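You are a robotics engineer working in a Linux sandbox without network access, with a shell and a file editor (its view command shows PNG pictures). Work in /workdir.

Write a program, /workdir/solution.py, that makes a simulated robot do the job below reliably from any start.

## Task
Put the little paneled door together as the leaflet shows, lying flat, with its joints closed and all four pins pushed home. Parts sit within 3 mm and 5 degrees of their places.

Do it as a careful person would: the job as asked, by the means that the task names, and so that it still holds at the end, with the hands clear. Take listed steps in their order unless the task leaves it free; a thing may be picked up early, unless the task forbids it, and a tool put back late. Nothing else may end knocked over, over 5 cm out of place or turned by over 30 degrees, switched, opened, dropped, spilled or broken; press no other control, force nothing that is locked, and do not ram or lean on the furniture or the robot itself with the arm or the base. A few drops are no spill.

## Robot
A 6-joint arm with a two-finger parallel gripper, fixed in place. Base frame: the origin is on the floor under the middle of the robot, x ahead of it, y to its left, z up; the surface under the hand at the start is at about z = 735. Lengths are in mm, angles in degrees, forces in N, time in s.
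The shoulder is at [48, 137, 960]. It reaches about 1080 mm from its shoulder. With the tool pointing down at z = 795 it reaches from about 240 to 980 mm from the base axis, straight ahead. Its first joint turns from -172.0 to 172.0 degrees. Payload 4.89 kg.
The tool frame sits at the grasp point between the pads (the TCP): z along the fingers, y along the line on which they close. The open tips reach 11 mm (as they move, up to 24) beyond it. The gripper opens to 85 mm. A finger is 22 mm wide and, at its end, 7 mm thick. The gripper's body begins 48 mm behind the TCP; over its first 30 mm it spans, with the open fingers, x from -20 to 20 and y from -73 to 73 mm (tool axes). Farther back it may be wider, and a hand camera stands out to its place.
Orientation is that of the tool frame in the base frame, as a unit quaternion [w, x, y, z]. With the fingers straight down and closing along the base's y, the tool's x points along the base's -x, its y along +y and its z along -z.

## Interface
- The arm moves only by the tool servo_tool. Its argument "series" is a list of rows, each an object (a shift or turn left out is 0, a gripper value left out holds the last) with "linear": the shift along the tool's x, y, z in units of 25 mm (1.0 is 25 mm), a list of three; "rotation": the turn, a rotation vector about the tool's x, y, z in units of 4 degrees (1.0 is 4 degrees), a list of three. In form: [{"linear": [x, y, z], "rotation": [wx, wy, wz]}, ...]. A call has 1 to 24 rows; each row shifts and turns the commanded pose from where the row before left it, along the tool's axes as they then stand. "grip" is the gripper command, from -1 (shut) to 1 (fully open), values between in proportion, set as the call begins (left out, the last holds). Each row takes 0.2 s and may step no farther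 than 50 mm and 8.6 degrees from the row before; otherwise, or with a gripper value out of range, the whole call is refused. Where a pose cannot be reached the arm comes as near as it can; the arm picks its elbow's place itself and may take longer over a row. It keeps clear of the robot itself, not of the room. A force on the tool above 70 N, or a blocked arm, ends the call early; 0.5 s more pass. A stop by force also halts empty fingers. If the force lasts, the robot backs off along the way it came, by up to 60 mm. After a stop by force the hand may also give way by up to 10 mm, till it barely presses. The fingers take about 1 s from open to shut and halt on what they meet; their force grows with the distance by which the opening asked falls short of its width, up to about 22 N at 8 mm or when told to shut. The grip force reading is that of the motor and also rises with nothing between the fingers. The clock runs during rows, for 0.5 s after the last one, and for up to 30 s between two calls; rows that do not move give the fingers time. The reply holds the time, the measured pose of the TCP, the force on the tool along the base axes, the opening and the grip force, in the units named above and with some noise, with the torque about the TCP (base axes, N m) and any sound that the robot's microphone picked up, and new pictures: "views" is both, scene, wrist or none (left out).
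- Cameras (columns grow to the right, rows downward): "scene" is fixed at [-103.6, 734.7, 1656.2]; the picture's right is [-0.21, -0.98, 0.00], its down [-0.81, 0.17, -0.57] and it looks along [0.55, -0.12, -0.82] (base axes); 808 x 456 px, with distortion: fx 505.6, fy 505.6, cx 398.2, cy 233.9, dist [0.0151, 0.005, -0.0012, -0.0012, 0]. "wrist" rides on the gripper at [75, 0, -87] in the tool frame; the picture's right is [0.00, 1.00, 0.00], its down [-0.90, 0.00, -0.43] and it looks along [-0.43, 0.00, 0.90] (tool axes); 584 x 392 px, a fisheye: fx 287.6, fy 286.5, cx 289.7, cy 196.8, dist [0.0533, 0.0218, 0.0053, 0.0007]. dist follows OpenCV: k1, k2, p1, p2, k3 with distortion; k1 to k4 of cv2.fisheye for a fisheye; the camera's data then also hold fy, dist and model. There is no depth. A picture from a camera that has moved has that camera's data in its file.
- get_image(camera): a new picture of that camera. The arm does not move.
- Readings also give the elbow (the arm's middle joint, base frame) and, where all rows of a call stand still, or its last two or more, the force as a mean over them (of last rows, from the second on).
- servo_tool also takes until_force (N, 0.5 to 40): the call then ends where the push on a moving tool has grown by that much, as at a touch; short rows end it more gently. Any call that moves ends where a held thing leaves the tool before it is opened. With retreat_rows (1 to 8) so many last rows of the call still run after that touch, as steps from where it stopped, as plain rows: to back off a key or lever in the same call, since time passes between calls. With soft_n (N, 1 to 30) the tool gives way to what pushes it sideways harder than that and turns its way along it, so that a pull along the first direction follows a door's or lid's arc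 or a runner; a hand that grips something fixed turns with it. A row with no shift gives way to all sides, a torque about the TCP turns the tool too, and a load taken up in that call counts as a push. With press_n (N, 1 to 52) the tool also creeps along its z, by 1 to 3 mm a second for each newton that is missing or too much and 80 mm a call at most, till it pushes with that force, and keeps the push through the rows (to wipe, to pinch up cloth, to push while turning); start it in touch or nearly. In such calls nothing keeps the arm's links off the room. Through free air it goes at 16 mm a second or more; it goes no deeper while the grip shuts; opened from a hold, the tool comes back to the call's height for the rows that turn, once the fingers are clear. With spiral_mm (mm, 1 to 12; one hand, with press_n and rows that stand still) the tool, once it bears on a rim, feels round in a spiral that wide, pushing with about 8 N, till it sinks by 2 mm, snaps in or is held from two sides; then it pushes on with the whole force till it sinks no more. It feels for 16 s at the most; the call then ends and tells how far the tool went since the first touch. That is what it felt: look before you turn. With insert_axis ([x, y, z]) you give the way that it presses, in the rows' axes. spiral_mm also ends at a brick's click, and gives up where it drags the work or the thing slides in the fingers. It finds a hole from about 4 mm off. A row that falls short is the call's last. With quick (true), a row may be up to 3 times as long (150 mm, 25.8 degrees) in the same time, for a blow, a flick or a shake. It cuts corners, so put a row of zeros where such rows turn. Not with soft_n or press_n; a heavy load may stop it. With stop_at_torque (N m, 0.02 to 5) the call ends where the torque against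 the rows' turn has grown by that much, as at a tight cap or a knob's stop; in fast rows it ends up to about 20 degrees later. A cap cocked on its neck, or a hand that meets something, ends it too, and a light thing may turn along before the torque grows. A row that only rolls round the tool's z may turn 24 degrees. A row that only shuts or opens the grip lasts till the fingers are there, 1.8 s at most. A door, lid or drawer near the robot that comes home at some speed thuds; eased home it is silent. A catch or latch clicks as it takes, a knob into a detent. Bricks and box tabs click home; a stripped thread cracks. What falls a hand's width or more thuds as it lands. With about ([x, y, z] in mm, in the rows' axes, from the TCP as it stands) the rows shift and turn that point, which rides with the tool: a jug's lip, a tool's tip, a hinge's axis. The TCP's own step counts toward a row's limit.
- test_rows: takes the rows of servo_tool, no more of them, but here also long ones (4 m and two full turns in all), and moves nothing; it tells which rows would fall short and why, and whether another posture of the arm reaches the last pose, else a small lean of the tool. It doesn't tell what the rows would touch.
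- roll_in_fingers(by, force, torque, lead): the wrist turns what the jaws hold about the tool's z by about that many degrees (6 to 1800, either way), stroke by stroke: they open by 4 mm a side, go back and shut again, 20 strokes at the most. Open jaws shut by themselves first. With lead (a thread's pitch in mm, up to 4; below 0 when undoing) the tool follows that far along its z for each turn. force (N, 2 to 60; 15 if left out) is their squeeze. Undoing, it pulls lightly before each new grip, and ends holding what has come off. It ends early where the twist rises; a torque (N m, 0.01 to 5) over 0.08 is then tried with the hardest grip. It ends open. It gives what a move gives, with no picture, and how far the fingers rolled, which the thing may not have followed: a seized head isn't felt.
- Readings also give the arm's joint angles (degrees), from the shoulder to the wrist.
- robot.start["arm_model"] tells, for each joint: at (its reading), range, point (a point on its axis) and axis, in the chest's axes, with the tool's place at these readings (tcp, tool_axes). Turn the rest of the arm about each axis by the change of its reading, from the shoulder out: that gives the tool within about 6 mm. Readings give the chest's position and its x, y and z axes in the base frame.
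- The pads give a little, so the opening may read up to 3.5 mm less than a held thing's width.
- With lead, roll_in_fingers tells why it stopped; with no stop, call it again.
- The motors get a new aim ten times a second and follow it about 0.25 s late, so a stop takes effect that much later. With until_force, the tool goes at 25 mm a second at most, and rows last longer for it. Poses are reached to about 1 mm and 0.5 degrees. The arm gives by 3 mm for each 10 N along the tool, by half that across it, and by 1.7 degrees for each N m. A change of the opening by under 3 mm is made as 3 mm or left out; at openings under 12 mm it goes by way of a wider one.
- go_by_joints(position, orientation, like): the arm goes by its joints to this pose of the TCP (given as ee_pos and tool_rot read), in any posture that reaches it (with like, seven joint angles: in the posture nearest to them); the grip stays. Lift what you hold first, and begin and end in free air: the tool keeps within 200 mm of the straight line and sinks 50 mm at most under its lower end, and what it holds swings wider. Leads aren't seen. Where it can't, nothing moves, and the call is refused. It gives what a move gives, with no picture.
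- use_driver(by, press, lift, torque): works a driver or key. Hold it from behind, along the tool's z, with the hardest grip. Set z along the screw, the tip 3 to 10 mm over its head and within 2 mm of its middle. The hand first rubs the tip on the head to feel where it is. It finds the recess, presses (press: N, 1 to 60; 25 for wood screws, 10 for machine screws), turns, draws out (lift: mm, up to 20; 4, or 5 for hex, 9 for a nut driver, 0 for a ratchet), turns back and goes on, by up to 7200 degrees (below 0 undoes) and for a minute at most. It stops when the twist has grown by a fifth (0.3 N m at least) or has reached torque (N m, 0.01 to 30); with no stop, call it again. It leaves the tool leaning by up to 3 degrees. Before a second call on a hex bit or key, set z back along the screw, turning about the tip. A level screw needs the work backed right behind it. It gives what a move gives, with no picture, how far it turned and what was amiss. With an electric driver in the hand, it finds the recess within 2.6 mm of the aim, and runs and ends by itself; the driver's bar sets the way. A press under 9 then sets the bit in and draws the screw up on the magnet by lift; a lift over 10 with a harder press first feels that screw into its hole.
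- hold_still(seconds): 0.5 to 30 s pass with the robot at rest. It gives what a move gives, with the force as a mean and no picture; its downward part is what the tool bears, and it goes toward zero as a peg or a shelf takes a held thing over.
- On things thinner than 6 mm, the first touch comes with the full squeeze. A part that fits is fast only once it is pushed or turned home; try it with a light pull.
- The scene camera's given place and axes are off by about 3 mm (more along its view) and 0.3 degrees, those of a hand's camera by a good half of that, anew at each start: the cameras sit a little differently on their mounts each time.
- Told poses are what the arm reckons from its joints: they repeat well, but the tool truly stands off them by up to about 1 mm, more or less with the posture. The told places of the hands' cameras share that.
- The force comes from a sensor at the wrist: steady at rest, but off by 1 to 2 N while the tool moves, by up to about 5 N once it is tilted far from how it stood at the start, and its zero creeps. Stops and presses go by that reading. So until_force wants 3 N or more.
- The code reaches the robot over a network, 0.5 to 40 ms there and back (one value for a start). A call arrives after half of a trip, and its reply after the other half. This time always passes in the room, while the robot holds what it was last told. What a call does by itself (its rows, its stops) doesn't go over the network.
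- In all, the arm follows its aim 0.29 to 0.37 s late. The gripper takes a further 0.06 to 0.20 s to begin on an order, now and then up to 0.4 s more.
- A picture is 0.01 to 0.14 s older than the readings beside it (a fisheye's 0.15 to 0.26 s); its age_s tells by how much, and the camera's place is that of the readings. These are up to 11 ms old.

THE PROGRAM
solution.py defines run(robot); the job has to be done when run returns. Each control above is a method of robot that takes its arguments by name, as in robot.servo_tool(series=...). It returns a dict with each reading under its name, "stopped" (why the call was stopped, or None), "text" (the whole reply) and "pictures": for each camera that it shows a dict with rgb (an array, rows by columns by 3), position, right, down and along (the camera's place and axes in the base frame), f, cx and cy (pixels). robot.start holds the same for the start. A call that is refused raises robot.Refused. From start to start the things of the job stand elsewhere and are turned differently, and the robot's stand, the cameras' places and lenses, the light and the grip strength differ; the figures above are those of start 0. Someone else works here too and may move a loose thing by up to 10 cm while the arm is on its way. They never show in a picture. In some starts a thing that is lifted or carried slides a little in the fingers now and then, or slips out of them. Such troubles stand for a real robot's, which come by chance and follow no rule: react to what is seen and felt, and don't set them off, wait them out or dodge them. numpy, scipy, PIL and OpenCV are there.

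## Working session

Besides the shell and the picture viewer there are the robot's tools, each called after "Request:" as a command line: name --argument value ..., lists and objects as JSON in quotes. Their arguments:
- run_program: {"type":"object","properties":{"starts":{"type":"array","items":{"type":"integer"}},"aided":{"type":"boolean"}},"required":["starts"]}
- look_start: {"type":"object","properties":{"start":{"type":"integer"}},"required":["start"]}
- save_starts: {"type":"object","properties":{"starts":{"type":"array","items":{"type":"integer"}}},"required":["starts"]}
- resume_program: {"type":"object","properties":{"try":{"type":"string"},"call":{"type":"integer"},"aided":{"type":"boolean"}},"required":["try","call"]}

Start 0 reads:
time_s: 0.0
ee_pos: [570.9, 179.4, 1035.6]
tool_rot: [0.0, 0.0, 1.0, 0.0]
wrist_force: [0.0, 0.0, 0.0]
ft_torque: [0.0, 0.0, 0.0]
opening: 85.2
gripper_force: 0.1
joint angles: [5.0, 6.4, 0.0, 99.1, 105.4, 90.0, 5.0]
elbow: [106.0, 11.1, 1382.0]
chest position: [0.0, 0.0, 960.0]
chest axes: [[1.0, 0.0, 0.0], [0.0, 1.0, 0.0], [0.0, 0.0, 1.0]]
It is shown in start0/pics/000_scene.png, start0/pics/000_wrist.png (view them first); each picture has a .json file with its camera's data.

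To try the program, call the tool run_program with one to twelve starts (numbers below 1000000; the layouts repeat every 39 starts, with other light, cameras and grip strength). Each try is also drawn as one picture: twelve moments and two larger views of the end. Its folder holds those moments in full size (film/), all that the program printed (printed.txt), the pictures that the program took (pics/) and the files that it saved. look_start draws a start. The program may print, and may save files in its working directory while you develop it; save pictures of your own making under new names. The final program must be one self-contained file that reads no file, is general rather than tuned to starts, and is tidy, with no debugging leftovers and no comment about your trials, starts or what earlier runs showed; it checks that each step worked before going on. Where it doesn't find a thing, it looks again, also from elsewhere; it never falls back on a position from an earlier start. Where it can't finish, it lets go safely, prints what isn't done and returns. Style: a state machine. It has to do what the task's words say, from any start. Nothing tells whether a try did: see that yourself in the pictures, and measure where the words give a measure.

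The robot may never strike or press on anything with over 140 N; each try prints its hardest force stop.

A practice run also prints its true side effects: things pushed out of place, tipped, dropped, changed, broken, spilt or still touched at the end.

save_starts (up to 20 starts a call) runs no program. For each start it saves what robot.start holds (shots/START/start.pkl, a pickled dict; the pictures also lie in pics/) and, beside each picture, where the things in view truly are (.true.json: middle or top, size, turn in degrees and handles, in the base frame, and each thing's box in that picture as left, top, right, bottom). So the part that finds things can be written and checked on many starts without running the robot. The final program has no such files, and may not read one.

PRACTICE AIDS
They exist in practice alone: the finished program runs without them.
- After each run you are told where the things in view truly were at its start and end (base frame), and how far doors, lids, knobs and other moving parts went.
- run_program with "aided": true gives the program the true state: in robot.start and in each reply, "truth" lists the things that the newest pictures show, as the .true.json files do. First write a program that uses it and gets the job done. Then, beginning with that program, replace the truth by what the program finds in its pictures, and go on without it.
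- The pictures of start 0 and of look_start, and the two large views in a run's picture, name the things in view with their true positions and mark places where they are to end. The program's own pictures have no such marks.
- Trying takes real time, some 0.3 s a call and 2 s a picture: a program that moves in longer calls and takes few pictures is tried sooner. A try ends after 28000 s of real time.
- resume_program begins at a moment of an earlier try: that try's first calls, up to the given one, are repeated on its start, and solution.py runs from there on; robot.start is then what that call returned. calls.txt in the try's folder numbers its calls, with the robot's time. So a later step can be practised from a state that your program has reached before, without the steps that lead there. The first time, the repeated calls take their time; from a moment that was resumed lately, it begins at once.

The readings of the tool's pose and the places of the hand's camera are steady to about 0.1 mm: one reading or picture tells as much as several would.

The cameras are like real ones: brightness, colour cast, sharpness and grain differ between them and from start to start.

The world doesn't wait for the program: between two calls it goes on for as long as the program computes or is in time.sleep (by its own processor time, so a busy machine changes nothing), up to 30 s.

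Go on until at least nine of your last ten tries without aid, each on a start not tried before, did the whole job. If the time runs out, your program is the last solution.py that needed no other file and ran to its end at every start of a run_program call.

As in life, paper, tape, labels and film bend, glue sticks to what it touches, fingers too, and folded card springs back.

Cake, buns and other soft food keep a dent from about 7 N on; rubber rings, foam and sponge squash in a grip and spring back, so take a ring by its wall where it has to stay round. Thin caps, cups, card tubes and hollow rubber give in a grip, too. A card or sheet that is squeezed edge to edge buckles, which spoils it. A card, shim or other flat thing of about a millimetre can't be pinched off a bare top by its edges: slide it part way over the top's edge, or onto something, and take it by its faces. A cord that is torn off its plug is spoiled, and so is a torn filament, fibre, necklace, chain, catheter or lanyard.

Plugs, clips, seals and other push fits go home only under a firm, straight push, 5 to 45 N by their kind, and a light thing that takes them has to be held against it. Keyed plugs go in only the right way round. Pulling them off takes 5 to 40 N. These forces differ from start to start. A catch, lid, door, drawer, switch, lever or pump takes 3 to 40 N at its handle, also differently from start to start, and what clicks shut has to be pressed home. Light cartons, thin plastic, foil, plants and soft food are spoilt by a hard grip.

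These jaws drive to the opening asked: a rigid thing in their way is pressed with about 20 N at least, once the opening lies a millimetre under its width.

```bash
cd /workdir; ls -laR . | head -50; cat start0/pics/*.json; nproc; free -g
```

```text
.:
total 16
drwxr-xr-x  4 agent agent 4096 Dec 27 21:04 .
drwxr-xr-x 22 root  root  4096 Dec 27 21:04 ..
drwxr-xr-x  2 agent agent 4096 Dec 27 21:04 pics
drwxr-xr-x  3 agent agent 4096 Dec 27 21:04 start0

./pics:
total 8
drwxr-xr-x 2 agent agent 4096 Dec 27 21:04 .
drwxr-xr-x 4 agent agent 4096 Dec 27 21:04 ..

./start0:
total 12
drwxr-xr-x 3 agent agent 4096 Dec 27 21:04 .
drwxr-xr-x 4 agent agent 4096 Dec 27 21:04 ..
drwxr-xr-x 2 agent agent 4096 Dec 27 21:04 pics

./start0/pics:
total 884
drwxr-xr-x 2 agent agent   4096 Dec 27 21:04 .
drwxr-xr-x 3 agent agent   4096 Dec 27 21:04 ..
-rw-r--r-- 1 agent agent    276 Jan  1  1970 000_scene.json
-rw-r--r-- 1 agent agent 548443 Jan  1  1970 000_scene.png
-rw-r--r-- 1 agent agent    264 Jan  1  1970 000_wrist.json
-rw-r--r-- 1 agent agent 338785 Jan  1  1970 000_wrist.png
{"position": [-103.6, 734.7, 1656.2], "right": [-0.2094, -0.9778, 0.0], "down": [-0.8054, 0.1725, -0.5671], "along": [0.5545, -0.1188, -0.8237], "f": 505.6, "cx": 398.2, "cy": 233.9, "fy": 505.6, "dist": [0.0151, 0.005, -0.0012, -0.0012, 0], "model": "radial", "age_s": 0.123}{"position": [496.5, 179.9, 1123.2], "right": [-0.0005, 1.0, 0.0008], "down": [0.9029, 0.0001, 0.43], "along": [0.43, 0.0009, -0.9029], "f": 287.6, "cx": 289.7, "cy": 196.8, "fy": 286.5, "dist": [0.0533, 0.0218, 0.0053, 0.0007], "model": "fisheye", "age_s": 0.227}2
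               total        used        free      shared  buff/cache   available
Mem:               3           0           3           0           0           3
Swap:              0           0           0
```

View /workdir/start0/pics/000_scene.png

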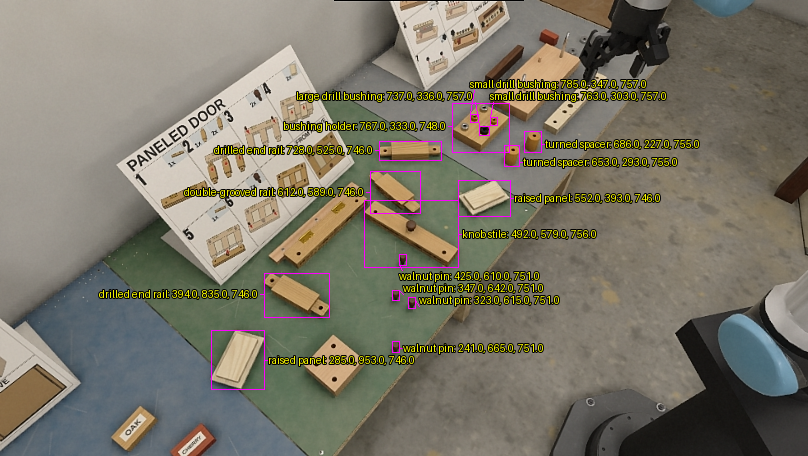

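View /workdir/start0/pics/000_wrist.png

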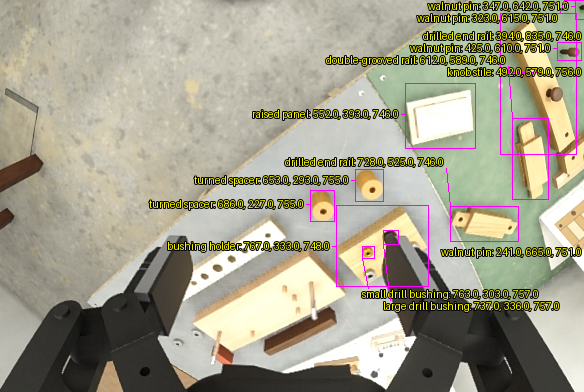

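Request:
save_starts --starts '[0,1,2,3,4,5,6,7,8,9,10,11,12,13,14,15,16,17,18,19]'

```text
shots/0: start.pkl, pics/000_scene.true.json, pics/000_wrist.true.json
shots/1: start.pkl, pics/000_scene.true.json, pics/000_wrist.true.json
shots/2: start.pkl, pics/000_scene.true.json, pics/000_wrist.true.json
shots/3: start.pkl, pics/000_scene.true.json, pics/000_wrist.true.json
shots/4: start.pkl, pics/000_scene.true.json, pics/000_wrist.true.json
shots/5: start.pkl, pics/000_scene.true.json, pics/000_wrist.true.json
shots/6: start.pkl, pics/000_scene.true.json, pics/000_wrist.true.json
shots/7: start.pkl, pics/000_scene.true.json, pics/000_wrist.true.json
shots/8: start.pkl, pics/000_scene.true.json, pics/000_wrist.true.json
shots/9: start.pkl, pics/000_scene.true.json, pics/000_wrist.true.json
shots/10: start.pkl, pics/000_scene.true.json, pics/000_wrist.true.json
shots/11: start.pkl, pics/000_scene.true.json, pics/000_wrist.true.json
shots/12: start.pkl, pics/000_scene.true.json, pics/000_wrist.true.json
shots/13: start.pkl, pics/000_scene.true.json, pics/000_wrist.true.json
shots/14: start.pkl, pics/000_scene.true.json, pics/000_wrist.true.json
shots/15: start.pkl, pics/000_scene.true.json, pics/000_wrist.true.json
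shots/16: start.pkl, pics/000_scene.true.json, pics/000_wrist.true.json
shots/17: start.pkl, pics/000_scene.true.json, pics/000_wrist.true.json
shots/18: start.pkl, pics/000_scene.true.json, pics/000_wrist.true.json
shots/19: start.pkl, pics/000_scene.true.json, pics/000_wrist.true.json
```

```bash
cd /workdir; ls -R shots | head -30; cat shots/0/pics/*.true.json; python3 -c "
import pickle
d=pickle.load(open('shots/0/start.pkl','rb'))
for k,v in d.items():
    if k!='pictures': print(k,v)
    else:
        for c,p in v.items(): print(c,{a:(b if a!='rgb' else b.shape) for a,b in p.items()})
"; python3 -c "import cv2,scipy,numpy,sys;print(cv2.__version__,scipy.__version__,numpy.__version__,sys.version)"; pip list 2>/dev/null
```

```text
shots:
0
1
10
11
12
13
14
15
16
17
18
19
2
3
4
5
6
7
8
9

shots/0:
pics
start.pkl

shots/0/pics:
000_scene.json
000_scene.png
000_scene.true.json
{"time_s": 0.0, "things": [{"name": "knob stile", "centre": [492.0, 579.0, 756.0], "size": [220.0, 40.0, 43.0], "yaw": -138.0, "tilt": 0, "foot_top_z": [735.0, 778.0], "box": [364, 200, 458, 267]}, {"name": "drilled end rail", "centre": [394.0, 835.0, 746.0], "size": [40.0, 148.0, 22.0], "yaw": -43.0, "tilt": 0, "foot_top_z": [735.0, 757.0], "box": [264, 273, 329, 317]}, {"name": "drilled end rail", "centre": [728.0, 525.0, 746.0], "size": [40.0, 148.0, 22.0], "yaw": -10.0, "tilt": 0, "foot_top_z": [735.0, 757.0], "box": [379, 141, 441, 160]}, {"name": "double-grooved rail", "centre": [612.0, 589.0, 746.0], "size": [40.0, 148.0, 22.0], "yaw": -58.0, "tilt": 0, "foot_top_z": [735.0, 757.0], "box": [370, 171, 420, 213]}, {"name": "raised panel", "centre": [285.0, 953.0, 746.0], "size": [60.0, 100.0, 22.0], "yaw": 62.0, "tilt": 0, "foot_top_z": [735.0, 757.0], "box": [211, 330, 264, 389]}, {"name":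 "raised panel", "centre": [552.0, 393.0, 746.0], "size": [60.0, 100.0, 22.0], "yaw": 16.0, "tilt": 0, "foot_top_z": [735.0, 757.0], "box": [458, 180, 510, 216]}, {"name": "walnut pin", "centre": [425.0, 610.0, 751.0], "size": [14.0, 14.0, 33.0], "yaw": -23.0, "tilt": 0, "foot_top_z": [735.0, 768.0], "box": [399, 254, 406, 265]}, {"name": "walnut pin", "centre": [241.0, 665.0, 751.0], "size": [14.0, 14.0, 33.0], "yaw": 123.0, "tilt": 0, "foot_top_z": [735.0, 768.0], "box": [392, 341, 399, 352]}, {"name": "walnut pin", "centre": [347.0, 642.0, 751.0], "size": [14.0, 14.0, 33.0], "yaw": 156.0, "tilt": 0, "foot_top_z": [735.0, 768.0], "box": [392, 290, 399, 300]}, {"name": "walnut pin", "centre": [323.0, 615.0, 751.0], "size": [14.0, 14.0, 33.0], "yaw": -24.0, "tilt": 0, "foot_top_z": [735.0, 768.0], "box": [408, 297, 415, 308]}, {"name": "turned spacer", "centre": [686.0, 227.0, 755.0], "size": [30.0, 30.0, 40.0], "yaw": -51.0, "tilt": 0, "foot_top_z": [735.0, 775.0], "box": [524, 131, 541, 152]}, {"name": "turned spacer", "centre": [653.0, 293.0, 755.0], "size": [30.0, 30.0, 40.0], "yaw": -51.0, "tilt": 0, "foot_top_z": [735.0, 775.0], "box": [504, 145, 519, 166]}, {"name": "small drill bushing", "centre": [763.0, 303.0, 757.0], "size": [17.0, 17.0, 27.0], "yaw": -51.0, "tilt": 0, "foot_top_z": [744.0, 771.0], "box": [490, 117, 497, 125]}, {"name": "large drill bushing", "centre": [737.0, 336.0, 757.0], "size": [23.0, 23.0, 27.0], "yaw": -51.0, "tilt": 0, "foot_top_z": [744.0, 771.0], "box": [479, 126, 489, 135]}, {"name": "bushing holder", "centre": [767.0, 333.0, 748.0], "size": [124.0, 84.0, 26.0], "yaw": -51.0, "tilt": 0, "foot_top_z": [735.0, 761.0], "box": [452, 103, 509, 152]}, {"name": "small drill bushing", "centre": [785.0, 347.0, 757.0], "size": [17.0, 17.0, 27.0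], "yaw": -52.0, "tilt": 0, "foot_top_z": [744.0, 771.0], "box": [470, 114, 478, 122]}]}{"time_s": 0.0, "things": [{"name": "knob stile", "centre": [492.0, 579.0, 756.0], "size": [220.0, 40.0, 43.0], "yaw": -138.0, "tilt": 0, "foot_top_z": [735.0, 778.0], "box": [500, 13, 576, 154]}, {"name": "drilled end rail", "centre": [394.0, 835.0, 746.0], "size": [40.0, 148.0, 22.0], "yaw": -43.0, "tilt": 0, "foot_top_z": [735.0, 757.0], "box": [622, 23, 645, 87]}, {"name": "drilled end rail", "centre": [728.0, 525.0, 746.0], "size": [40.0, 148.0, 22.0], "yaw": -10.0, "tilt": 0, "foot_top_z": [735.0, 757.0], "box": [450, 206, 518, 241]}, {"name": "double-grooved rail", "centre": [612.0, 589.0, 746.0], "size": [40.0, 148.0, 22.0], "yaw": -58.0, "tilt": 0, "foot_top_z": [735.0, 757.0], "box": [512, 118, 548, 199]}, {"name": "raised panel", "centre": [285.0, 953.0, 746.0], "size": [60.0, 100.0, 22.0], "yaw": 62.0, "tilt": 0, "foot_top_z": [735.0, 757.0]}, {"name": "raised panel", "centre": [552.0, 393.0, 746.0], "size": [60.0, 100.0, 22.0], "yaw": 16.0, "tilt": 0, "foot_top_z": [735.0, 757.0], "box": [405, 83, 475, 148]}, {"name": "walnut pin", "centre": [425.0, 610.0, 751.0], "size": [14.0, 14.0, 33.0], "yaw": -23.0, "tilt": 0, "foot_top_z": [735.0, 768.0], "box": [557, 42, 581, 60]}, {"name": "walnut pin", "centre": [241.0, 665.0, 751.0], "size": [14.0, 14.0, 33.0], "yaw": 123.0, "tilt": 0, "foot_top_z": [735.0, 768.0], "box": [590, -65, 609, -45]}, {"name": "walnut pin", "centre": [347.0, 642.0, 751.0], "size": [14.0, 14.0, 33.0], "yaw": 156.0, "tilt": 0, "foot_top_z": [735.0, 768.0], "box": [575, -7, 604, 19]}, {"name": "walnut pin", "centre": [323.0, 615.0, 751.0], "size": [14.0, 14.0, 33.0], "yaw": -24.0, "tilt": 0, "foot_top_z": [735.0, 768.0], "box": [564, -29, 595, 0]}, {"name":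 "turned spacer", "centre": [686.0, 227.0, 755.0], "size": [30.0, 30.0, 40.0], "yaw": -51.0, "tilt": 0, "foot_top_z": [735.0, 775.0], "box": [310, 190, 334, 221]}, {"name": "turned spacer", "centre": [653.0, 293.0, 755.0], "size": [30.0, 30.0, 40.0], "yaw": -51.0, "tilt": 0, "foot_top_z": [735.0, 775.0], "box": [355, 169, 383, 201]}, {"name": "small drill bushing", "centre": [763.0, 303.0, 757.0], "size": [17.0, 17.0, 27.0], "yaw": -51.0, "tilt": 0, "foot_top_z": [744.0, 771.0], "box": [362, 246, 374, 258]}, {"name": "large drill bushing", "centre": [737.0, 336.0, 757.0], "size": [23.0, 23.0, 27.0], "yaw": -51.0, "tilt": 0, "foot_top_z": [744.0, 771.0], "box": [383, 230, 398, 244]}, {"name": "bushing holder", "centre": [767.0, 333.0, 748.0], "size": [124.0, 84.0, 26.0], "yaw": -51.0, "tilt": 0, "foot_top_z": [735.0, 761.0], "box": [336, 205, 428, 286]}, {"name": "small drill bushing", "centre": [785.0, 347.0, 757.0], "size": [17.0, 17.0, 27.0], "yaw": -52.0, "tilt": 0, "foot_top_z": [744.0, 771.0]}]}stopped None
text time_s: 0.0
ee_pos: [570.9, 179.4, 1035.6]
tool_rot: [0.0, 0.0, 1.0, 0.0]
wrist_force: [0.0, 0.0, 0.0]
ft_torque: [0.0, 0.0, 0.0]
opening: 85.2
gripper_force: 0.1
joint angles: [5.0, 6.4, 0.0, 99.1, 105.4, 90.0, 5.0]
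elbow: [106.0, 11.1, 1382.0]
chest position: [0.0, 0.0, 960.0]
chest axes: [[1.0, 0.0, 0.0], [0.0, 1.0, 0.0], [0.0, 0.0, 1.0]]
time_s 0.0
ee_pos [570.9, 179.4, 1035.6]
tool_rot [0.0, 0.0, 1.0, 0.0]
wrist_force [0.0, 0.0, 0.0]
ft_torque [0.0, 0.0, 0.0]
opening 85.2
gripper_force 0.1
joint angles [5.0, 6.4, 0.0, 99.1, 105.4, 90.0, 5.0]
elbow [106.0, 11.1, 1382.0]
chest position [0.0, 0.0, 960.0]
chest axes [[1.0, 0.0, 0.0], [0.0, 1.0, 0.0], [0.0, 0.0, 1.0]]
scene {'position': array([-103.6,  734.7, 1656.2]), 'right': array([-0.2094, -0.9778,  0.    ]), 'down': array([-0.8054,  0.1725, -0.5671]), 'along': array([ 0.5545, -0.1188, -0.8237]), 'f': 505.6, 'cx': 398.2, 'cy': 233.9, 'fy': 505.6, 'dist': array([ 0.0151,  0.005 , -0.0012, -0.0012,  0.    ]), 'model': 'radial', 'age_s': 0.123, 'rgb': (456, 808, 3)}
wrist {'position': array([ 496.5,  179.9, 1123.2]), 'right': array([-5.e-04,  1.e+00,  8.e-04]), 'down': array([9.029e-01, 1.000e-04, 4.300e-01]), 'along': array([ 4.300e-01,  9.000e-04, -9.029e-01]), 'f': 287.6, 'cx': 289.7, 'cy': 196.8, 'fy': 286.5, 'dist': array([0.0533, 0.0218, 0.0053, 0.0007]), 'model': 'fisheye', 'age_s': 0.227, 'rgb': (392, 584, 3)}
arm_model {'at': [4.99, 6.35, 0.0, 99.12, 105.45, 89.98, 4.99], 'range': [[-170.0, 170.0], [-95.0, 112.0], [0.0, 0.0], [2.0, 164.0], [-66.0, 273.0], [-170.0, 170.0], [-175.0, 175.0]], 'point': [[60.0, 0.0, 0.0], [48.0, 137.5, 0.0], [48.0, 137.5, 0.0], [106.2, 11.1, 422.4], [482.6, 43.9, 317.8], [471.5, 170.5, 317.8], [571.1, 179.2, 217.8]], 'axis': [[0.0, 0.0, 1.0], [-0.087, 0.9962, 0.0], [0.0, 0.0, 0.0], [-0.087, 0.9962, 0.0], [0.087, -0.9962, 0.0], [-0.9962, -0.087, 0.0004], [-0.0004, 0.0004, -1.0]], 'slides': [False, False, False, False, False, False, False], 'tcp': [571.0, 179.3, 75.7], 'tool_axes': [[-1.0, -0.0001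, 0.0004], [-0.0001, 1.0, 0.0004], [-0.0004, 0.0004, -1.0]]}
4.12.0 1.16.1 2.3.5 3.13.15 (main, Aug  5 2026, 12:25:43) [GCC 15.3.0]
```

```bash
cd /workdir; mkdir -p v; python3 -c "
import cv2,numpy as np
im=cv2.imread('shots/0/pics/000_scene.png')
cv2.imwrite('v/a.png',cv2.resize(im[30:420,100:540],None,fx=3,fy=3,interpolation=cv2.INTER_CUBIC))
ims=[cv2.imread(f'shots/{i}/pics/000_scene.png') for i in range(1,7)]
cv2.imwrite('v/b.png',np.vstack([np.hstack(ims[i:i+2]) for i in (0,2,4)]))
"
```

```text
(no output)
```

View /workdir/v/a.png

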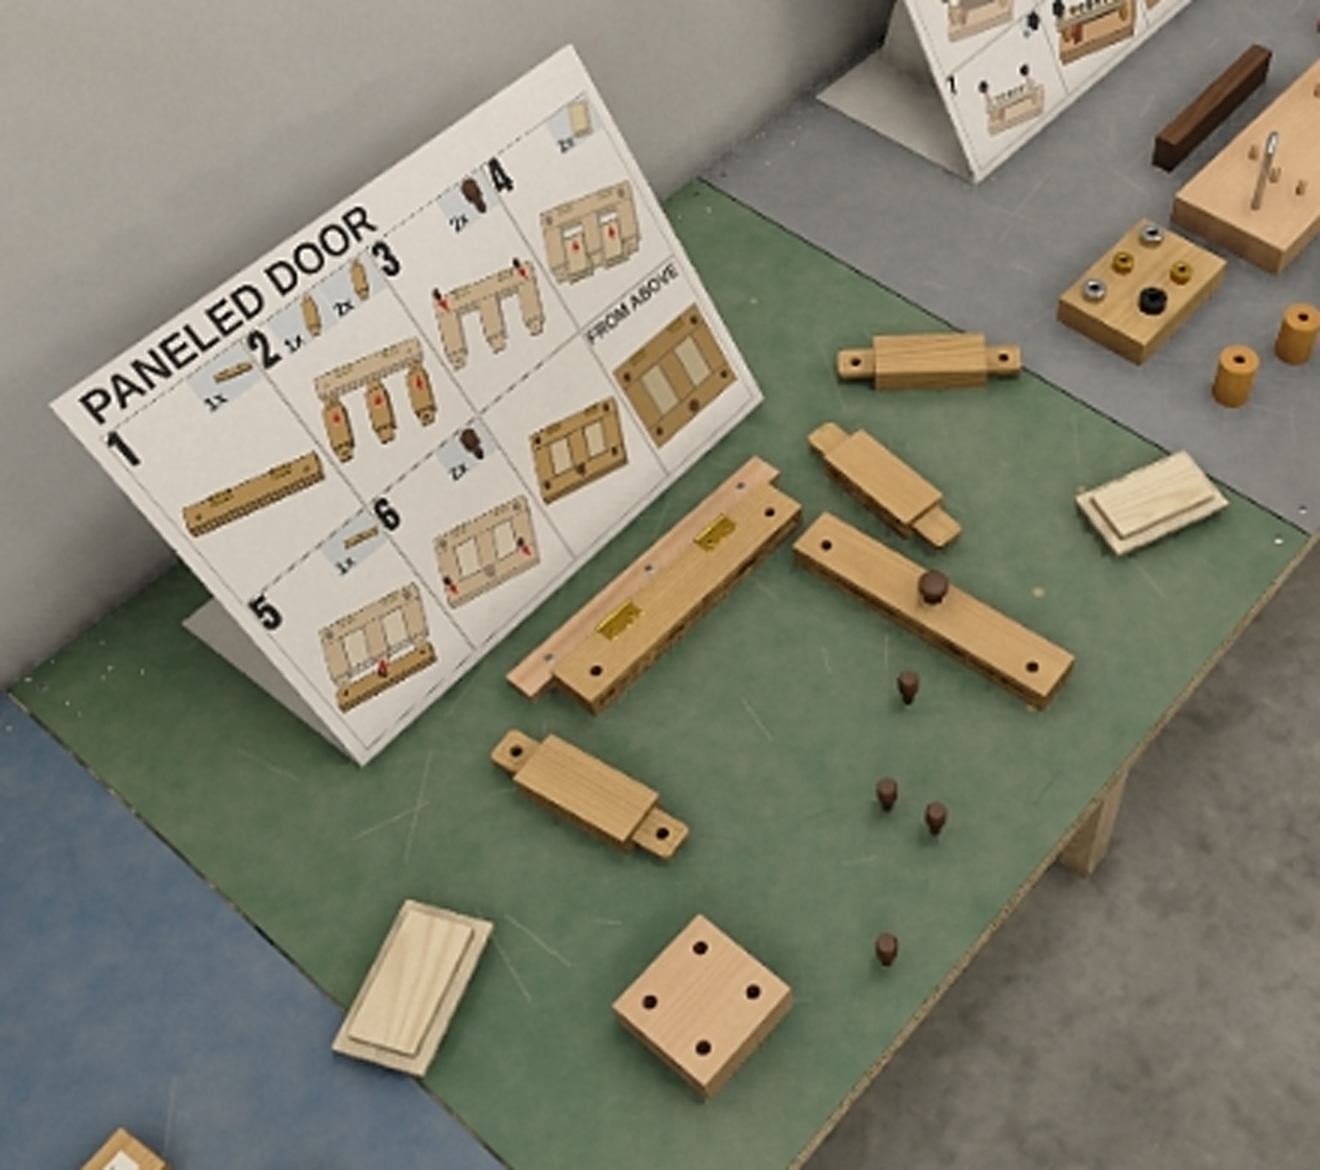

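View /workdir/v/b.png

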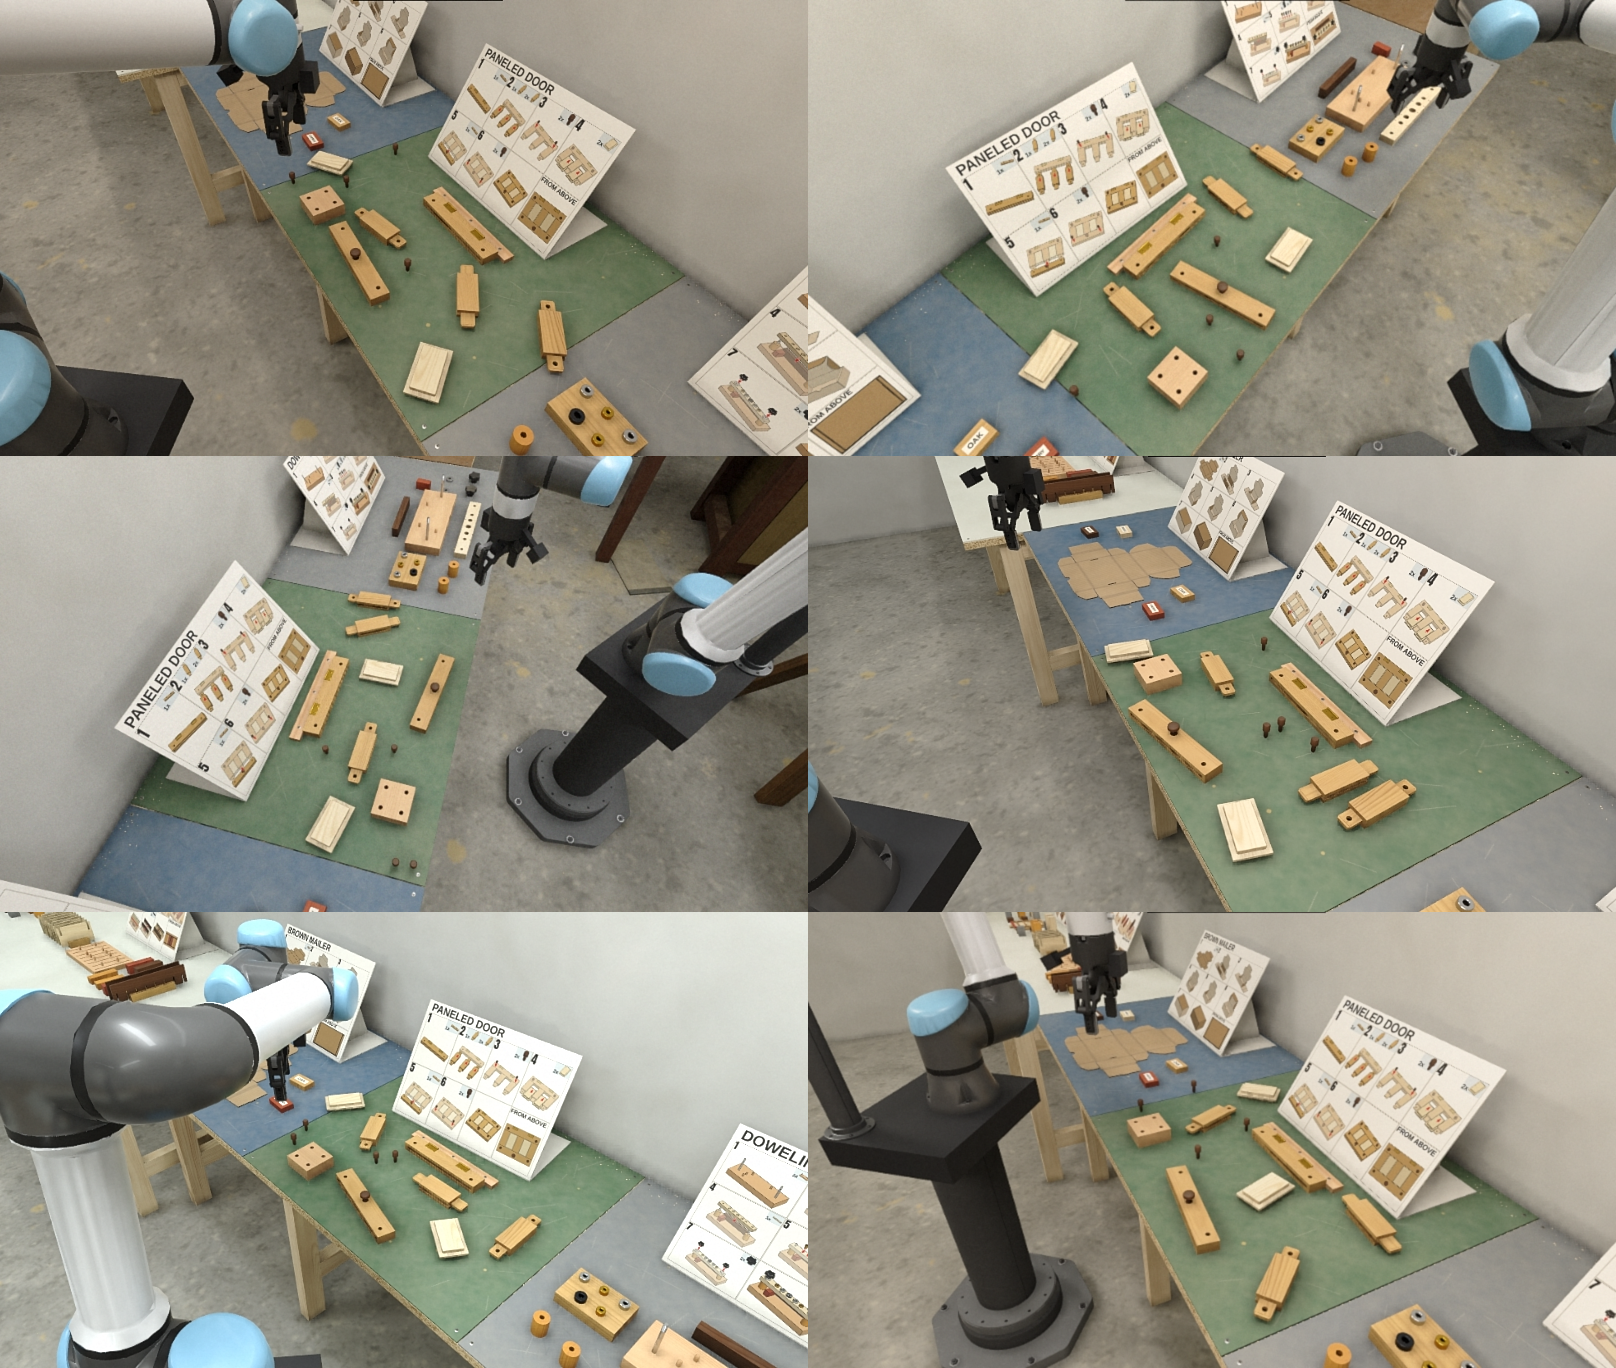

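Request:
save_starts --starts '[20,21,22,23,24,25,26,27,28,29,30,31,32,33,34,35,36,37,38,39]'

```text
shots/20: start.pkl, pics/000_scene.true.json, pics/000_wrist.true.json
shots/21: start.pkl, pics/000_scene.true.json, pics/000_wrist.true.json
shots/22: start.pkl, pics/000_scene.true.json, pics/000_wrist.true.json
shots/23: start.pkl, pics/000_scene.true.json, pics/000_wrist.true.json
shots/24: start.pkl, pics/000_scene.true.json, pics/000_wrist.true.json
shots/25: start.pkl, pics/000_scene.true.json, pics/000_wrist.true.json
shots/26: start.pkl, pics/000_scene.true.json, pics/000_wrist.true.json
shots/27: start.pkl, pics/000_scene.true.json, pics/000_wrist.true.json
shots/28: start.pkl, pics/000_scene.true.json, pics/000_wrist.true.json
shots/29: start.pkl, pics/000_scene.true.json, pics/000_wrist.true.json
shots/30: start.pkl, pics/000_scene.true.json, pics/000_wrist.true.json
shots/31: start.pkl, pics/000_scene.true.json, pics/000_wrist.true.json
shots/32: start.pkl, pics/000_scene.true.json, pics/000_wrist.true.json
shots/33: start.pkl, pics/000_scene.true.json, pics/000_wrist.true.json
shots/34: start.pkl, pics/000_scene.true.json, pics/000_wrist.true.json
shots/35: start.pkl, pics/000_scene.true.json, pics/000_wrist.true.json
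shots/36: start.pkl, pics/000_scene.true.json, pics/000_wrist.true.json
shots/37: start.pkl, pics/000_scene.true.json, pics/000_wrist.true.json
shots/38: start.pkl, pics/000_scene.true.json, pics/000_wrist.true.json
shots/39: start.pkl, pics/000_scene.true.json, pics/000_wrist.true.json
```

Request:
look_start --start 3

```text
time_s: 0.0
ee_pos: [369.7, 282.7, 998.8]
tool_rot: [-0.001, -0.001, 1.0, 0.0]
wrist_force: [0.0, 0.0, 0.0]
ft_torque: [0.0, 0.0, 0.0]
opening: 85.3
gripper_force: 0.1
joint angles: [23.7, -9.4, 0.0, 120.0, 110.6, 90.0, 23.7]
elbow: [-6.0, -21.0, 1379.1]
chest position: [-0.0, 0.1, 959.9]
chest axes: [[1.0, 0.0002, 0.0], [-0.0002, 1.0, 0.0], [0.0, 0.0, 1.0]]
pictures: runs/003_start3/pics/000_scene.png, runs/003_start3/pics/000_wrist.png
```

```bash
cd /workdir; python3 -c "
import json,pickle,numpy as np
for i in range(40):
    d=pickle.load(open(f'shots/{i}/start.pkl','rb'))
    t=json.load(open(f'shots/{i}/pics/000_scene.true.json'))['things']
    names={}
    for x in t: names[x['name']]=names.get(x['name'],0)+1
    print(i,d['ee_pos'],d['tool_rot'],d['joint angles'],d['chest position'],d['pictures']['scene']['position'],round(d['pictures']['scene']['f']),d['pictures']['scene']['rgb'].shape,round(d['pictures']['wrist']['f']),d['pictures']['wrist']['model'],d['pictures']['wrist']['rgb'].shape, t[0]['foot_top_z'])
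    print('    ',[(k,v) for k,v in names.items() if k not in('turned spacer','small drill bushing','large drill bushing','bushing holder')])
"
```

```text
0 [570.9, 179.4, 1035.6] [0.0, 0.0, 1.0, 0.0] [5.0, 6.4, 0.0, 99.1, 105.4, 90.0, 5.0] [0.0, 0.0, 960.0] [-103.6  734.7 1656.2] 506 (456, 808, 3) 288 fisheye (392, 584, 3) [735.0, 778.0]
     [('knob stile', 1), ('drilled end rail', 2), ('double-grooved rail', 1), ('raised panel', 2), ('walnut pin', 4)]
1 [282.1, 460.5, 1039.6] [0.0, -0.001, 1.0, 0.0] [49.1, 2.1, 0.0, 103.2, 105.3, 90.0, 49.0] [-0.1, -0.2, 960.0] [ 538.9 -212.2 1510. ] 494 (456, 808, 3) 288 fisheye (392, 584, 3) [735.0, 778.0]
     [('knob stile', 1), ('drilled end rail', 2), ('double-grooved rail', 1), ('raised panel', 2), ('walnut pin', 4), ('pin holder', 1), ('hinge stile', 1)]
2 [618.0, 53.3, 984.1] [0.0, 0.0, 1.0, 0.0] [-8.4, 11.2, 0.0, 101.4, 112.6, 90.0, -8.4] [0.0, -0.2, 959.9] [ -76.9  623.5 1650.7] 518 (456, 808, 3) 288 fisheye (392, 584, 3) [735.0, 778.0]
     [('knob stile', 1), ('drilled end rail', 2), ('double-grooved rail', 1), ('raised panel', 2), ('walnut pin', 4), ('medium drill bushing', 1)]
3 [369.7, 282.7, 998.8] [-0.001, -0.001, 1.0, 0.0] [23.7, -9.4, 0.0, 120.0, 110.6, 90.0, 23.7] [-0.0, 0.1, 959.9] [ -64.9  865.7 1629.8] 425 (456, 808, 3) 288 fisheye (392, 584, 3) [735.0, 778.0]
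     [('knob stile', 1), ('drilled end rail', 2), ('double-grooved rail', 1), ('raised panel', 2), ('walnut pin', 4), ('medium drill bushing', 1)]
4 [32.1, 638.4, 995.4] [0.0, 0.0, 1.0, 0.001] [80.4, 20.8, 0.0, 87.0, 107.9, 90.0, 80.4] [0.1, 0.0, 959.9] [ 573.5 -219.8 1391.8] 507 (456, 808, 3) 288 fisheye (392, 584, 3) [735.0, 778.0]
     [('knob stile', 1), ('drilled end rail', 2), ('double-grooved rail', 1), ('raised panel', 2), ('walnut pin', 4), ('brown mailer right front ear', 1), ('brown mailer right inner wall', 1), ('cherry sample', 1), ('brown mailer right wall top', 1), ('pin holder', 1), ('brown mailer right outer wall', 1)]
5 [102.0, 564.2, 1042.6] [0.0, 0.0, 1.0, 0.0] [72.0, 9.3, 0.0, 94.6, 104.0, 90.0, 72.0] [-0.1, 0.0, 960.0] [ 239.4 -452.7 1694.6] 621 (456, 808, 3) 288 fisheye (392, 584, 3) [735.0, 778.0]
     [('knob stile', 1), ('drilled end rail', 2), ('double-grooved rail', 1), ('raised panel', 2), ('walnut pin', 4), ('pin holder', 1)]
6 [432.9, -31.2, 1026.3] [0.001, -0.001, 1.0, -0.001] [-25.8, -18.0, 0.0, 122.2, 104.3, 90.0, -25.8] [-0.0, -0.1, 960.1] [ 824.3 -854.9 1349.4] 502 (456, 808, 3) 288 fisheye (392, 584, 3) [735.0, 778.0]
     [('knob stile', 1), ('drilled end rail', 2), ('double-grooved rail', 1), ('raised panel', 2), ('walnut pin', 4), ('pin holder', 1), ('cherry sample', 1)]
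7 [330.3, 411.3, 1031.8] [0.0, -0.001, 1.0, 0.0] [40.9, -0.3, 0.0, 106.8, 106.5, 90.0, 40.9] [-0.0, 0.0, 959.9] [ 738.7 -828.5 1899.2] 621 (456, 808, 3) 288 fisheye (392, 584, 3) [735.0, 778.0]
     [('knob stile', 1), ('drilled end rail', 2), ('double-grooved rail', 1), ('raised panel', 2), ('walnut pin', 4), ('pin holder', 1)]
8 [575.0, 168.0, 1082.9] [-0.001, 0.0, 1.0, 0.0] [3.7, 5.1, 0.0, 93.5, 98.5, 90.0, 3.7] [0.1, 0.1, 960.2] [-351.7  559.  1402.3] 621 (456, 808, 3) 288 fisheye (392, 584, 3) [735.0, 778.0]
     [('knob stile', 1), ('drilled end rail', 2), ('double-grooved rail', 1), ('raised panel', 2), ('walnut pin', 4), ('medium drill bushing', 1)]
9 [358.9, 450.6, 1046.0] [0.0, -0.001, 1.0, 0.0] [42.1, 5.9, 0.0, 98.1, 104.0, 90.0, 42.0] [-0.0, 0.1, 960.0] [-321.1  709.3 1363.6] 574 (456, 808, 3) 288 fisheye (392, 584, 3) [735.0, 778.0]
     [('knob stile', 1), ('drilled end rail', 2), ('double-grooved rail', 1), ('raised panel', 2), ('walnut pin', 4), ('pin holder', 1), ('hinge stile', 1)]
10 [340.6, 493.5, 987.4] [0.0, 0.0, 1.0, 0.0] [46.7, 12.0, 0.0, 100.0, 111.9, 90.0, 46.7] [0.0, 0.1, 960.1] [ 629.7 -219.2 1378. ] 523 (456, 808, 3) 288 fisheye (392, 584, 3) [735.0, 778.0]
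     [('knob stile', 1), ('drilled end rail', 2), ('double-grooved rail', 1), ('raised panel', 2), ('walnut pin', 4), ('hinge stile', 1), ('pin holder', 1), ('leaflet', 1)]
11 [30.4, 508.0, 988.1] [0.0, 0.0, 1.0, 0.0] [78.1, 4.1, 0.0, 109.0, 113.1, 90.0, 78.1] [-0.0, 0.2, 960.1] [ 606.3 -220.6 1441. ] 512 (456, 808, 3) 288 fisheye (392, 584, 3) [735.0, 778.0]
     [('knob stile', 1), ('drilled end rail', 2), ('double-grooved rail', 1), ('raised panel', 2), ('walnut pin', 4), ('pin holder', 1)]
12 [151.1, 418.0, 984.6] [-0.001, -0.002, 1.0, -0.002] [59.4, -7.2, 0.0, 120.4, 113.0, 90.0, 59.3] [-0.0, 0.1, 960.0] [ 800.6 -412.1 1678.4] 621 (456, 808, 3) 288 fisheye (392, 584, 3) [735.0, 778.0]
     [('knob stile', 1), ('drilled end rail', 2), ('double-grooved rail', 1), ('raised panel', 2), ('walnut pin', 4), ('pin holder', 1)]
13 [432.4, 474.7, 1060.5] [0.0, 0.0, 1.0, 0.0] [39.0, 14.0, 0.0, 86.3, 100.3, 90.0, 39.0] [-0.1, 0.1, 960.1] [-134.   968.6 1451.4] 496 (456, 808, 3) 288 fisheye (392, 584, 3) [735.0, 778.0]
     [('knob stile', 1), ('drilled end rail', 2), ('double-grooved rail', 1), ('raised panel', 2), ('walnut pin', 4), ('hinge stile', 1), ('pin holder', 1)]
14 [259.7, 537.4, 1066.3] [0.0, 0.0, 1.0, 0.0] [56.1, 9.8, 0.0, 90.6, 100.4, 90.0, 56.1] [0.0, -0.1, 960.2] [ 444.9 -359.8 1421.7] 621 (456, 808, 3) 288 fisheye (392, 584, 3) [735.0, 778.0]
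     [('knob stile', 1), ('drilled end rail', 2), ('double-grooved rail', 1), ('raised panel', 2), ('walnut pin', 4), ('pin holder', 1)]
15 [373.1, 315.1, 1043.2] [-0.001, 0.0, 1.0, 0.0] [27.6, -7.6, 0.0, 111.8, 104.1, 90.0, 27.6] [-0.1, -0.1, 959.8] [-200.3  966.2 1485.8] 508 (456, 808, 3) 288 fisheye (392, 584, 3) [735.0, 778.0]
     [('knob stile', 1), ('drilled end rail', 2), ('double-grooved rail', 1), ('raised panel', 2), ('walnut pin', 4)]
16 [212.4, 384.8, 1041.8] [0.0, -0.001, 1.0, 0.0] [49.5, -12.2, 0.0, 115.7, 103.5, 90.0, 49.4] [-0.0, 0.0, 960.0] [-407.8  649.2 1515.5] 601 (456, 808, 3) 288 fisheye (392, 584, 3) [735.0, 778.0]
     [('knob stile', 1), ('drilled end rail', 2), ('double-grooved rail', 1), ('raised panel', 2), ('walnut pin', 4), ('pin holder', 1)]
17 [528.7, 309.4, 997.0] [0.001, -0.001, 1.0, 0.0] [19.6, 10.7, 0.0, 100.1, 110.9, 90.0, 19.5] [-0.2, 0.1, 960.2] [-384.4  827.  1816.9] 621 (456, 808, 3) 288 fisheye (392, 584, 3) [735.0, 778.0]
     [('knob stile', 1), ('drilled end rail', 2), ('double-grooved rail', 1), ('raised panel', 2), ('walnut pin', 4), ('medium drill bushing', 1)]
18 [637.8, 80.0, 989.2] [0.0, 0.0, 1.0, 0.0] [-5.4, 13.9, 0.0, 97.2, 111.1, 90.0, -5.4] [-0.0, -0.2, 959.8] [-192.1  557.1 1343.3] 601 (456, 808, 3) 288 fisheye (392, 584, 3) [735.0, 778.0]
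     [('knob stile', 1), ('drilled end rail', 2), ('double-grooved rail', 1), ('raised panel', 2), ('walnut pin', 4), ('medium drill bushing', 1)]
19 [552.2, 93.9, 1027.5] [0.0, 0.0, 1.0, 0.0] [-4.7, 1.1, 0.0, 106.0, 107.1, 90.0, -4.7] [-0.1, -0.2, 960.0] [-603.9  625.9 1601.3] 621 (456, 808, 3) 288 fisheye (392, 584, 3) [735.0, 778.0]
     [('knob stile', 1), ('drilled end rail', 2), ('double-grooved rail', 1), ('raised panel', 2), ('walnut pin', 4), ('medium drill bushing', 1)]
20 [406.3, 259.3, 1046.1] [0.0, 0.0, 1.0, 0.0] [18.8, -9.5, 0.0, 112.9, 103.5, 90.0, 18.8] [-0.0, -0.0, 959.9] [ 541.2 -354.8 1379. ] 553 (456, 808, 3) 288 fisheye (392, 584, 3) [735.0, 778.0]
     [('knob stile', 1), ('drilled end rail', 2), ('double-grooved rail', 1), ('raised panel', 2), ('walnut pin', 4), ('pin holder', 1)]
21 [440.9, 255.9, 1023.3] [0.0, 0.0, 1.0, 0.0] [16.9, -4.7, 0.0, 112.3, 107.5, 90.0, 16.9] [-0.1, -0.1, 960.1] [ 933.6 -511.  1409.1] 520 (456, 808, 3) 288 fisheye (392, 584, 3) [735.0, 778.0]
     [('knob stile', 1), ('drilled end rail', 2), ('double-grooved rail', 1), ('raised panel', 2), ('walnut pin', 4), ('pin holder', 1), ('hinge stile', 1)]
22 [224.8, 555.7, 1068.0] [0.0, 0.0, 1.0, 0.0] [60.1, 10.5, 0.0, 89.5, 100.0, 90.0, 60.1] [-0.2, 0.0, 960.0] [ 705.5 -153.8 1378.2] 525 (456, 808, 3) 288 fisheye (392, 584, 3) [735.0, 778.0]
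     [('knob stile', 1), ('drilled end rail', 2), ('double-grooved rail', 1), ('raised panel', 2), ('walnut pin', 4), ('pin holder', 1), ('hinge stile', 1)]
23 [369.0, 396.4, 994.4] [0.0, 0.0, 1.0, 0.0] [36.6, 2.9, 0.0, 109.3, 112.2, 90.0, 36.5] [0.0, -0.0, 960.2] [  29.8  798.2 1589.6] 468 (456, 808, 3) 288 fisheye (392, 584, 3) [735.0, 778.0]
     [('knob stile', 1), ('drilled end rail', 2), ('double-grooved rail', 1), ('raised panel', 2), ('walnut pin', 4), ('pin holder', 1)]
24 [324.4, 371.5, 998.6] [0.0, -0.001, 1.0, 0.0] [37.5, -3.9, 0.0, 115.4, 111.5, 90.0, 37.4] [-0.0, 0.1, 960.0] [ 522.6  -66.3 1629.6] 448 (456, 808, 3) 288 fisheye (392, 584, 3) [735.0, 778.0]
     [('knob stile', 1), ('drilled end rail', 2), ('double-grooved rail', 1), ('raised panel', 2), ('walnut pin', 4), ('pin holder', 1), ('hinge stile', 1)]
25 [113.0, 577.5, 1079.2] [0.0, -0.001, 1.0, -0.001] [71.4, 10.4, 0.0, 88.0, 98.3, 90.0, 71.3] [0.1, -0.2, 959.8] [ 952.5 -551.9 1527. ] 621 (456, 808, 3) 288 fisheye (392, 584, 3) [735.0, 778.0]
     [('knob stile', 1), ('drilled end rail', 2), ('double-grooved rail', 1), ('raised panel', 2), ('walnut pin', 4), ('pin holder', 1)]
26 [111.7, 470.1, 1084.7] [-0.001, 0.0, 1.0, 0.0] [67.2, -4.6, 0.0, 102.9, 98.3, 90.0, 67.2] [-0.1, -0.2, 960.0] [-342.9  832.3 1379.5] 552 (456, 808, 3) 288 fisheye (392, 584, 3) [735.0, 778.0]
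     [('knob stile', 1), ('drilled end rail', 2), ('double-grooved rail', 1), ('raised panel', 2), ('walnut pin', 4), ('pin holder', 1)]
27 [349.0, 277.0, 1009.5] [-0.001, 0.0, 1.0, 0.0] [24.2, -12.9, 0.0, 121.1, 108.2, 90.0, 24.2] [0.0, 0.0, 959.8] [ 661.1  -32.9 1497.1] 494 (456, 808, 3) 288 fisheye (392, 584, 3) [735.0, 778.0]
     [('knob stile', 1), ('drilled end rail', 2), ('double-grooved rail', 1), ('raised panel', 2), ('walnut pin', 4)]
28 [223.5, 418.9, 994.4] [0.0, 0.0, 1.0, 0.0] [51.4, -4.6, 0.0, 116.6, 112.0, 90.0, 51.3] [0.3, -0.0, 959.8] [-224.1  873.3 1535.4] 525 (456, 808, 3) 288 fisheye (392, 584, 3) [735.0, 778.0]
     [('knob stile', 1), ('drilled end rail', 2), ('double-grooved rail', 1), ('raised panel', 2), ('walnut pin', 4), ('pin holder', 1), ('hinge stile', 1)]
29 [140.4, 513.2, 1045.6] [0.0, 0.0, 1.0, 0.0] [66.1, 3.0, 0.0, 101.3, 104.3, 90.0, 66.1] [-0.1, 0.2, 960.0] [ 530.8 -202.1 1598. ] 488 (456, 808, 3) 288 fisheye (392, 584, 3) [735.0, 778.0]
     [('knob stile', 1), ('drilled end rail', 2), ('double-grooved rail', 1), ('raised panel', 2), ('walnut pin', 4), ('pin holder', 1)]
30 [235.0, 392.8, 991.6] [0.0, -0.001, 1.0, 0.0] [47.9, -7.4, 0.0, 119.5, 112.2, 90.0, 47.8] [-0.1, 0.1, 959.9] [ -79.9  757.8 1536.2] 510 (456, 808, 3) 288 fisheye (392, 584, 3) [735.0, 778.0]
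     [('knob stile', 1), ('drilled end rail', 2), ('double-grooved rail', 1), ('raised panel', 2), ('walnut pin', 4), ('pin holder', 1)]
31 [349.7, 524.5, 1048.1] [0.0, -0.001, 1.0, 0.0] [48.1, 13.7, 0.0, 88.4, 102.2, 90.0, 48.0] [-0.1, -0.0, 959.9] [ 473.3 -204.3 1358. ] 580 (456, 808, 3) 288 fisheye (392, 584, 3) [735.0, 778.0]
     [('knob stile', 1), ('drilled end rail', 2), ('double-grooved rail', 1), ('raised panel', 2), ('walnut pin', 4), ('pin holder', 1), ('hinge stile', 1)]
32 [415.0, 183.9, 1065.3] [0.0, 0.001, 1.0, 0.0] [7.8, -15.1, 0.0, 114.3, 99.3, 90.0, 7.9] [-0.1, 0.0, 960.1] [ -90.   788.  1429.6] 584 (456, 808, 3) 288 fisheye (392, 584, 3) [735.0, 778.0]
     [('knob stile', 1), ('drilled end rail', 2), ('double-grooved rail', 1), ('raised panel', 2), ('walnut pin', 4)]
33 [552.7, 194.3, 1008.6] [0.0, 0.0, 1.0, 0.0] [6.9, 5.8, 0.0, 103.9, 109.7, 90.0, 6.9] [-0.0, -0.1, 960.0] [-328.4  731.4 1519.1] 621 (456, 808, 3) 288 fisheye (392, 584, 3) [735.0, 778.0]
     [('knob stile', 1), ('drilled end rail', 2), ('double-grooved rail', 1), ('raised panel', 2), ('walnut pin', 4), ('medium drill bushing', 1)]
34 [109.9, 593.7, 1067.2] [0.0, 0.0, 1.0, 0.0] [72.2, 12.8, 0.0, 86.8, 99.6, 90.0, 72.2] [-0.1, -0.0, 960.2] [ 602.7 -171.4 1535.5] 435 (456, 808, 3) 288 fisheye (392, 584, 3) [735.0, 778.0]
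     [('knob stile', 1), ('drilled end rail', 2), ('double-grooved rail', 1), ('raised panel', 2), ('walnut pin', 4), ('pin holder', 1), ('cherry sample', 1), ('brown mailer right inner wall', 1)]
35 [186.8, 594.2, 989.5] [0.001, 0.0, 1.0, 0.0] [65.2, 17.0, 0.0, 93.1, 110.2, 90.1, 65.2] [-0.1, 0.0, 960.0] [ 676.6 -433.3 1761.9] 621 (456, 808, 3) 288 fisheye (392, 584, 3) [735.0, 778.0]
     [('knob stile', 1), ('drilled end rail', 2), ('double-grooved rail', 1), ('raised panel', 2), ('walnut pin', 4), ('pin holder', 1), ('hinge stile', 1), ('cherry sample', 1)]
36 [451.6, 305.4, 1023.6] [-0.001, -0.001, 1.0, 0.001] [22.2, 0.7, 0.0, 107.0, 107.6, 89.9, 22.1] [0.0, -0.0, 959.9] [-347.9 1004.  1761.1] 621 (456, 808, 3) 288 fisheye (392, 584, 3) [735.0, 778.0]
     [('knob stile', 1), ('drilled end rail', 2), ('double-grooved rail', 1), ('raised panel', 2), ('walnut pin', 4), ('hinge stile', 1), ('medium drill bushing', 1), ('pin holder', 1)]
37 [387.3, 374.0, 1074.2] [0.0, -0.001, 1.0, 0.0] [33.1, -1.0, 0.0, 101.1, 100.1, 90.0, 33.1] [-0.0, -0.1, 960.1] [-489.8  754.  1616.3] 621 (456, 808, 3) 288 fisheye (392, 584, 3) [735.0, 778.0]
     [('knob stile', 1), ('drilled end rail', 2), ('double-grooved rail', 1), ('raised panel', 2), ('walnut pin', 4), ('pin holder', 1), ('hinge stile', 1)]
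38 [627.7, 137.5, 1015.5] [0.0, 0.0, 1.0, 0.0] [0.4, 12.8, 0.0, 94.5, 107.3, 90.0, 0.3] [0.0, 0.1, 960.1] [-573.7  666.  1673.8] 621 (456, 808, 3) 288 fisheye (392, 584, 3) [735.0, 778.0]
     [('knob stile', 1), ('drilled end rail', 2), ('double-grooved rail', 1), ('raised panel', 2), ('walnut pin', 4), ('medium drill bushing', 1)]
39 [153.3, 613.1, 1028.5] [0.0, -0.001, 1.0, 0.001] [68.8, 17.1, 0.0, 87.0, 104.2, 89.9, 68.8] [-0.2, -0.0, 960.1] [ 348.3 -122.6 1366.4] 550 (456, 808, 3) 288 fisheye (392, 584, 3) [735.0, 778.0]
     [('knob stile', 1), ('drilled end rail', 2), ('double-grooved rail', 1), ('raised panel', 2), ('walnut pin', 4), ('pin holder', 1)]
```

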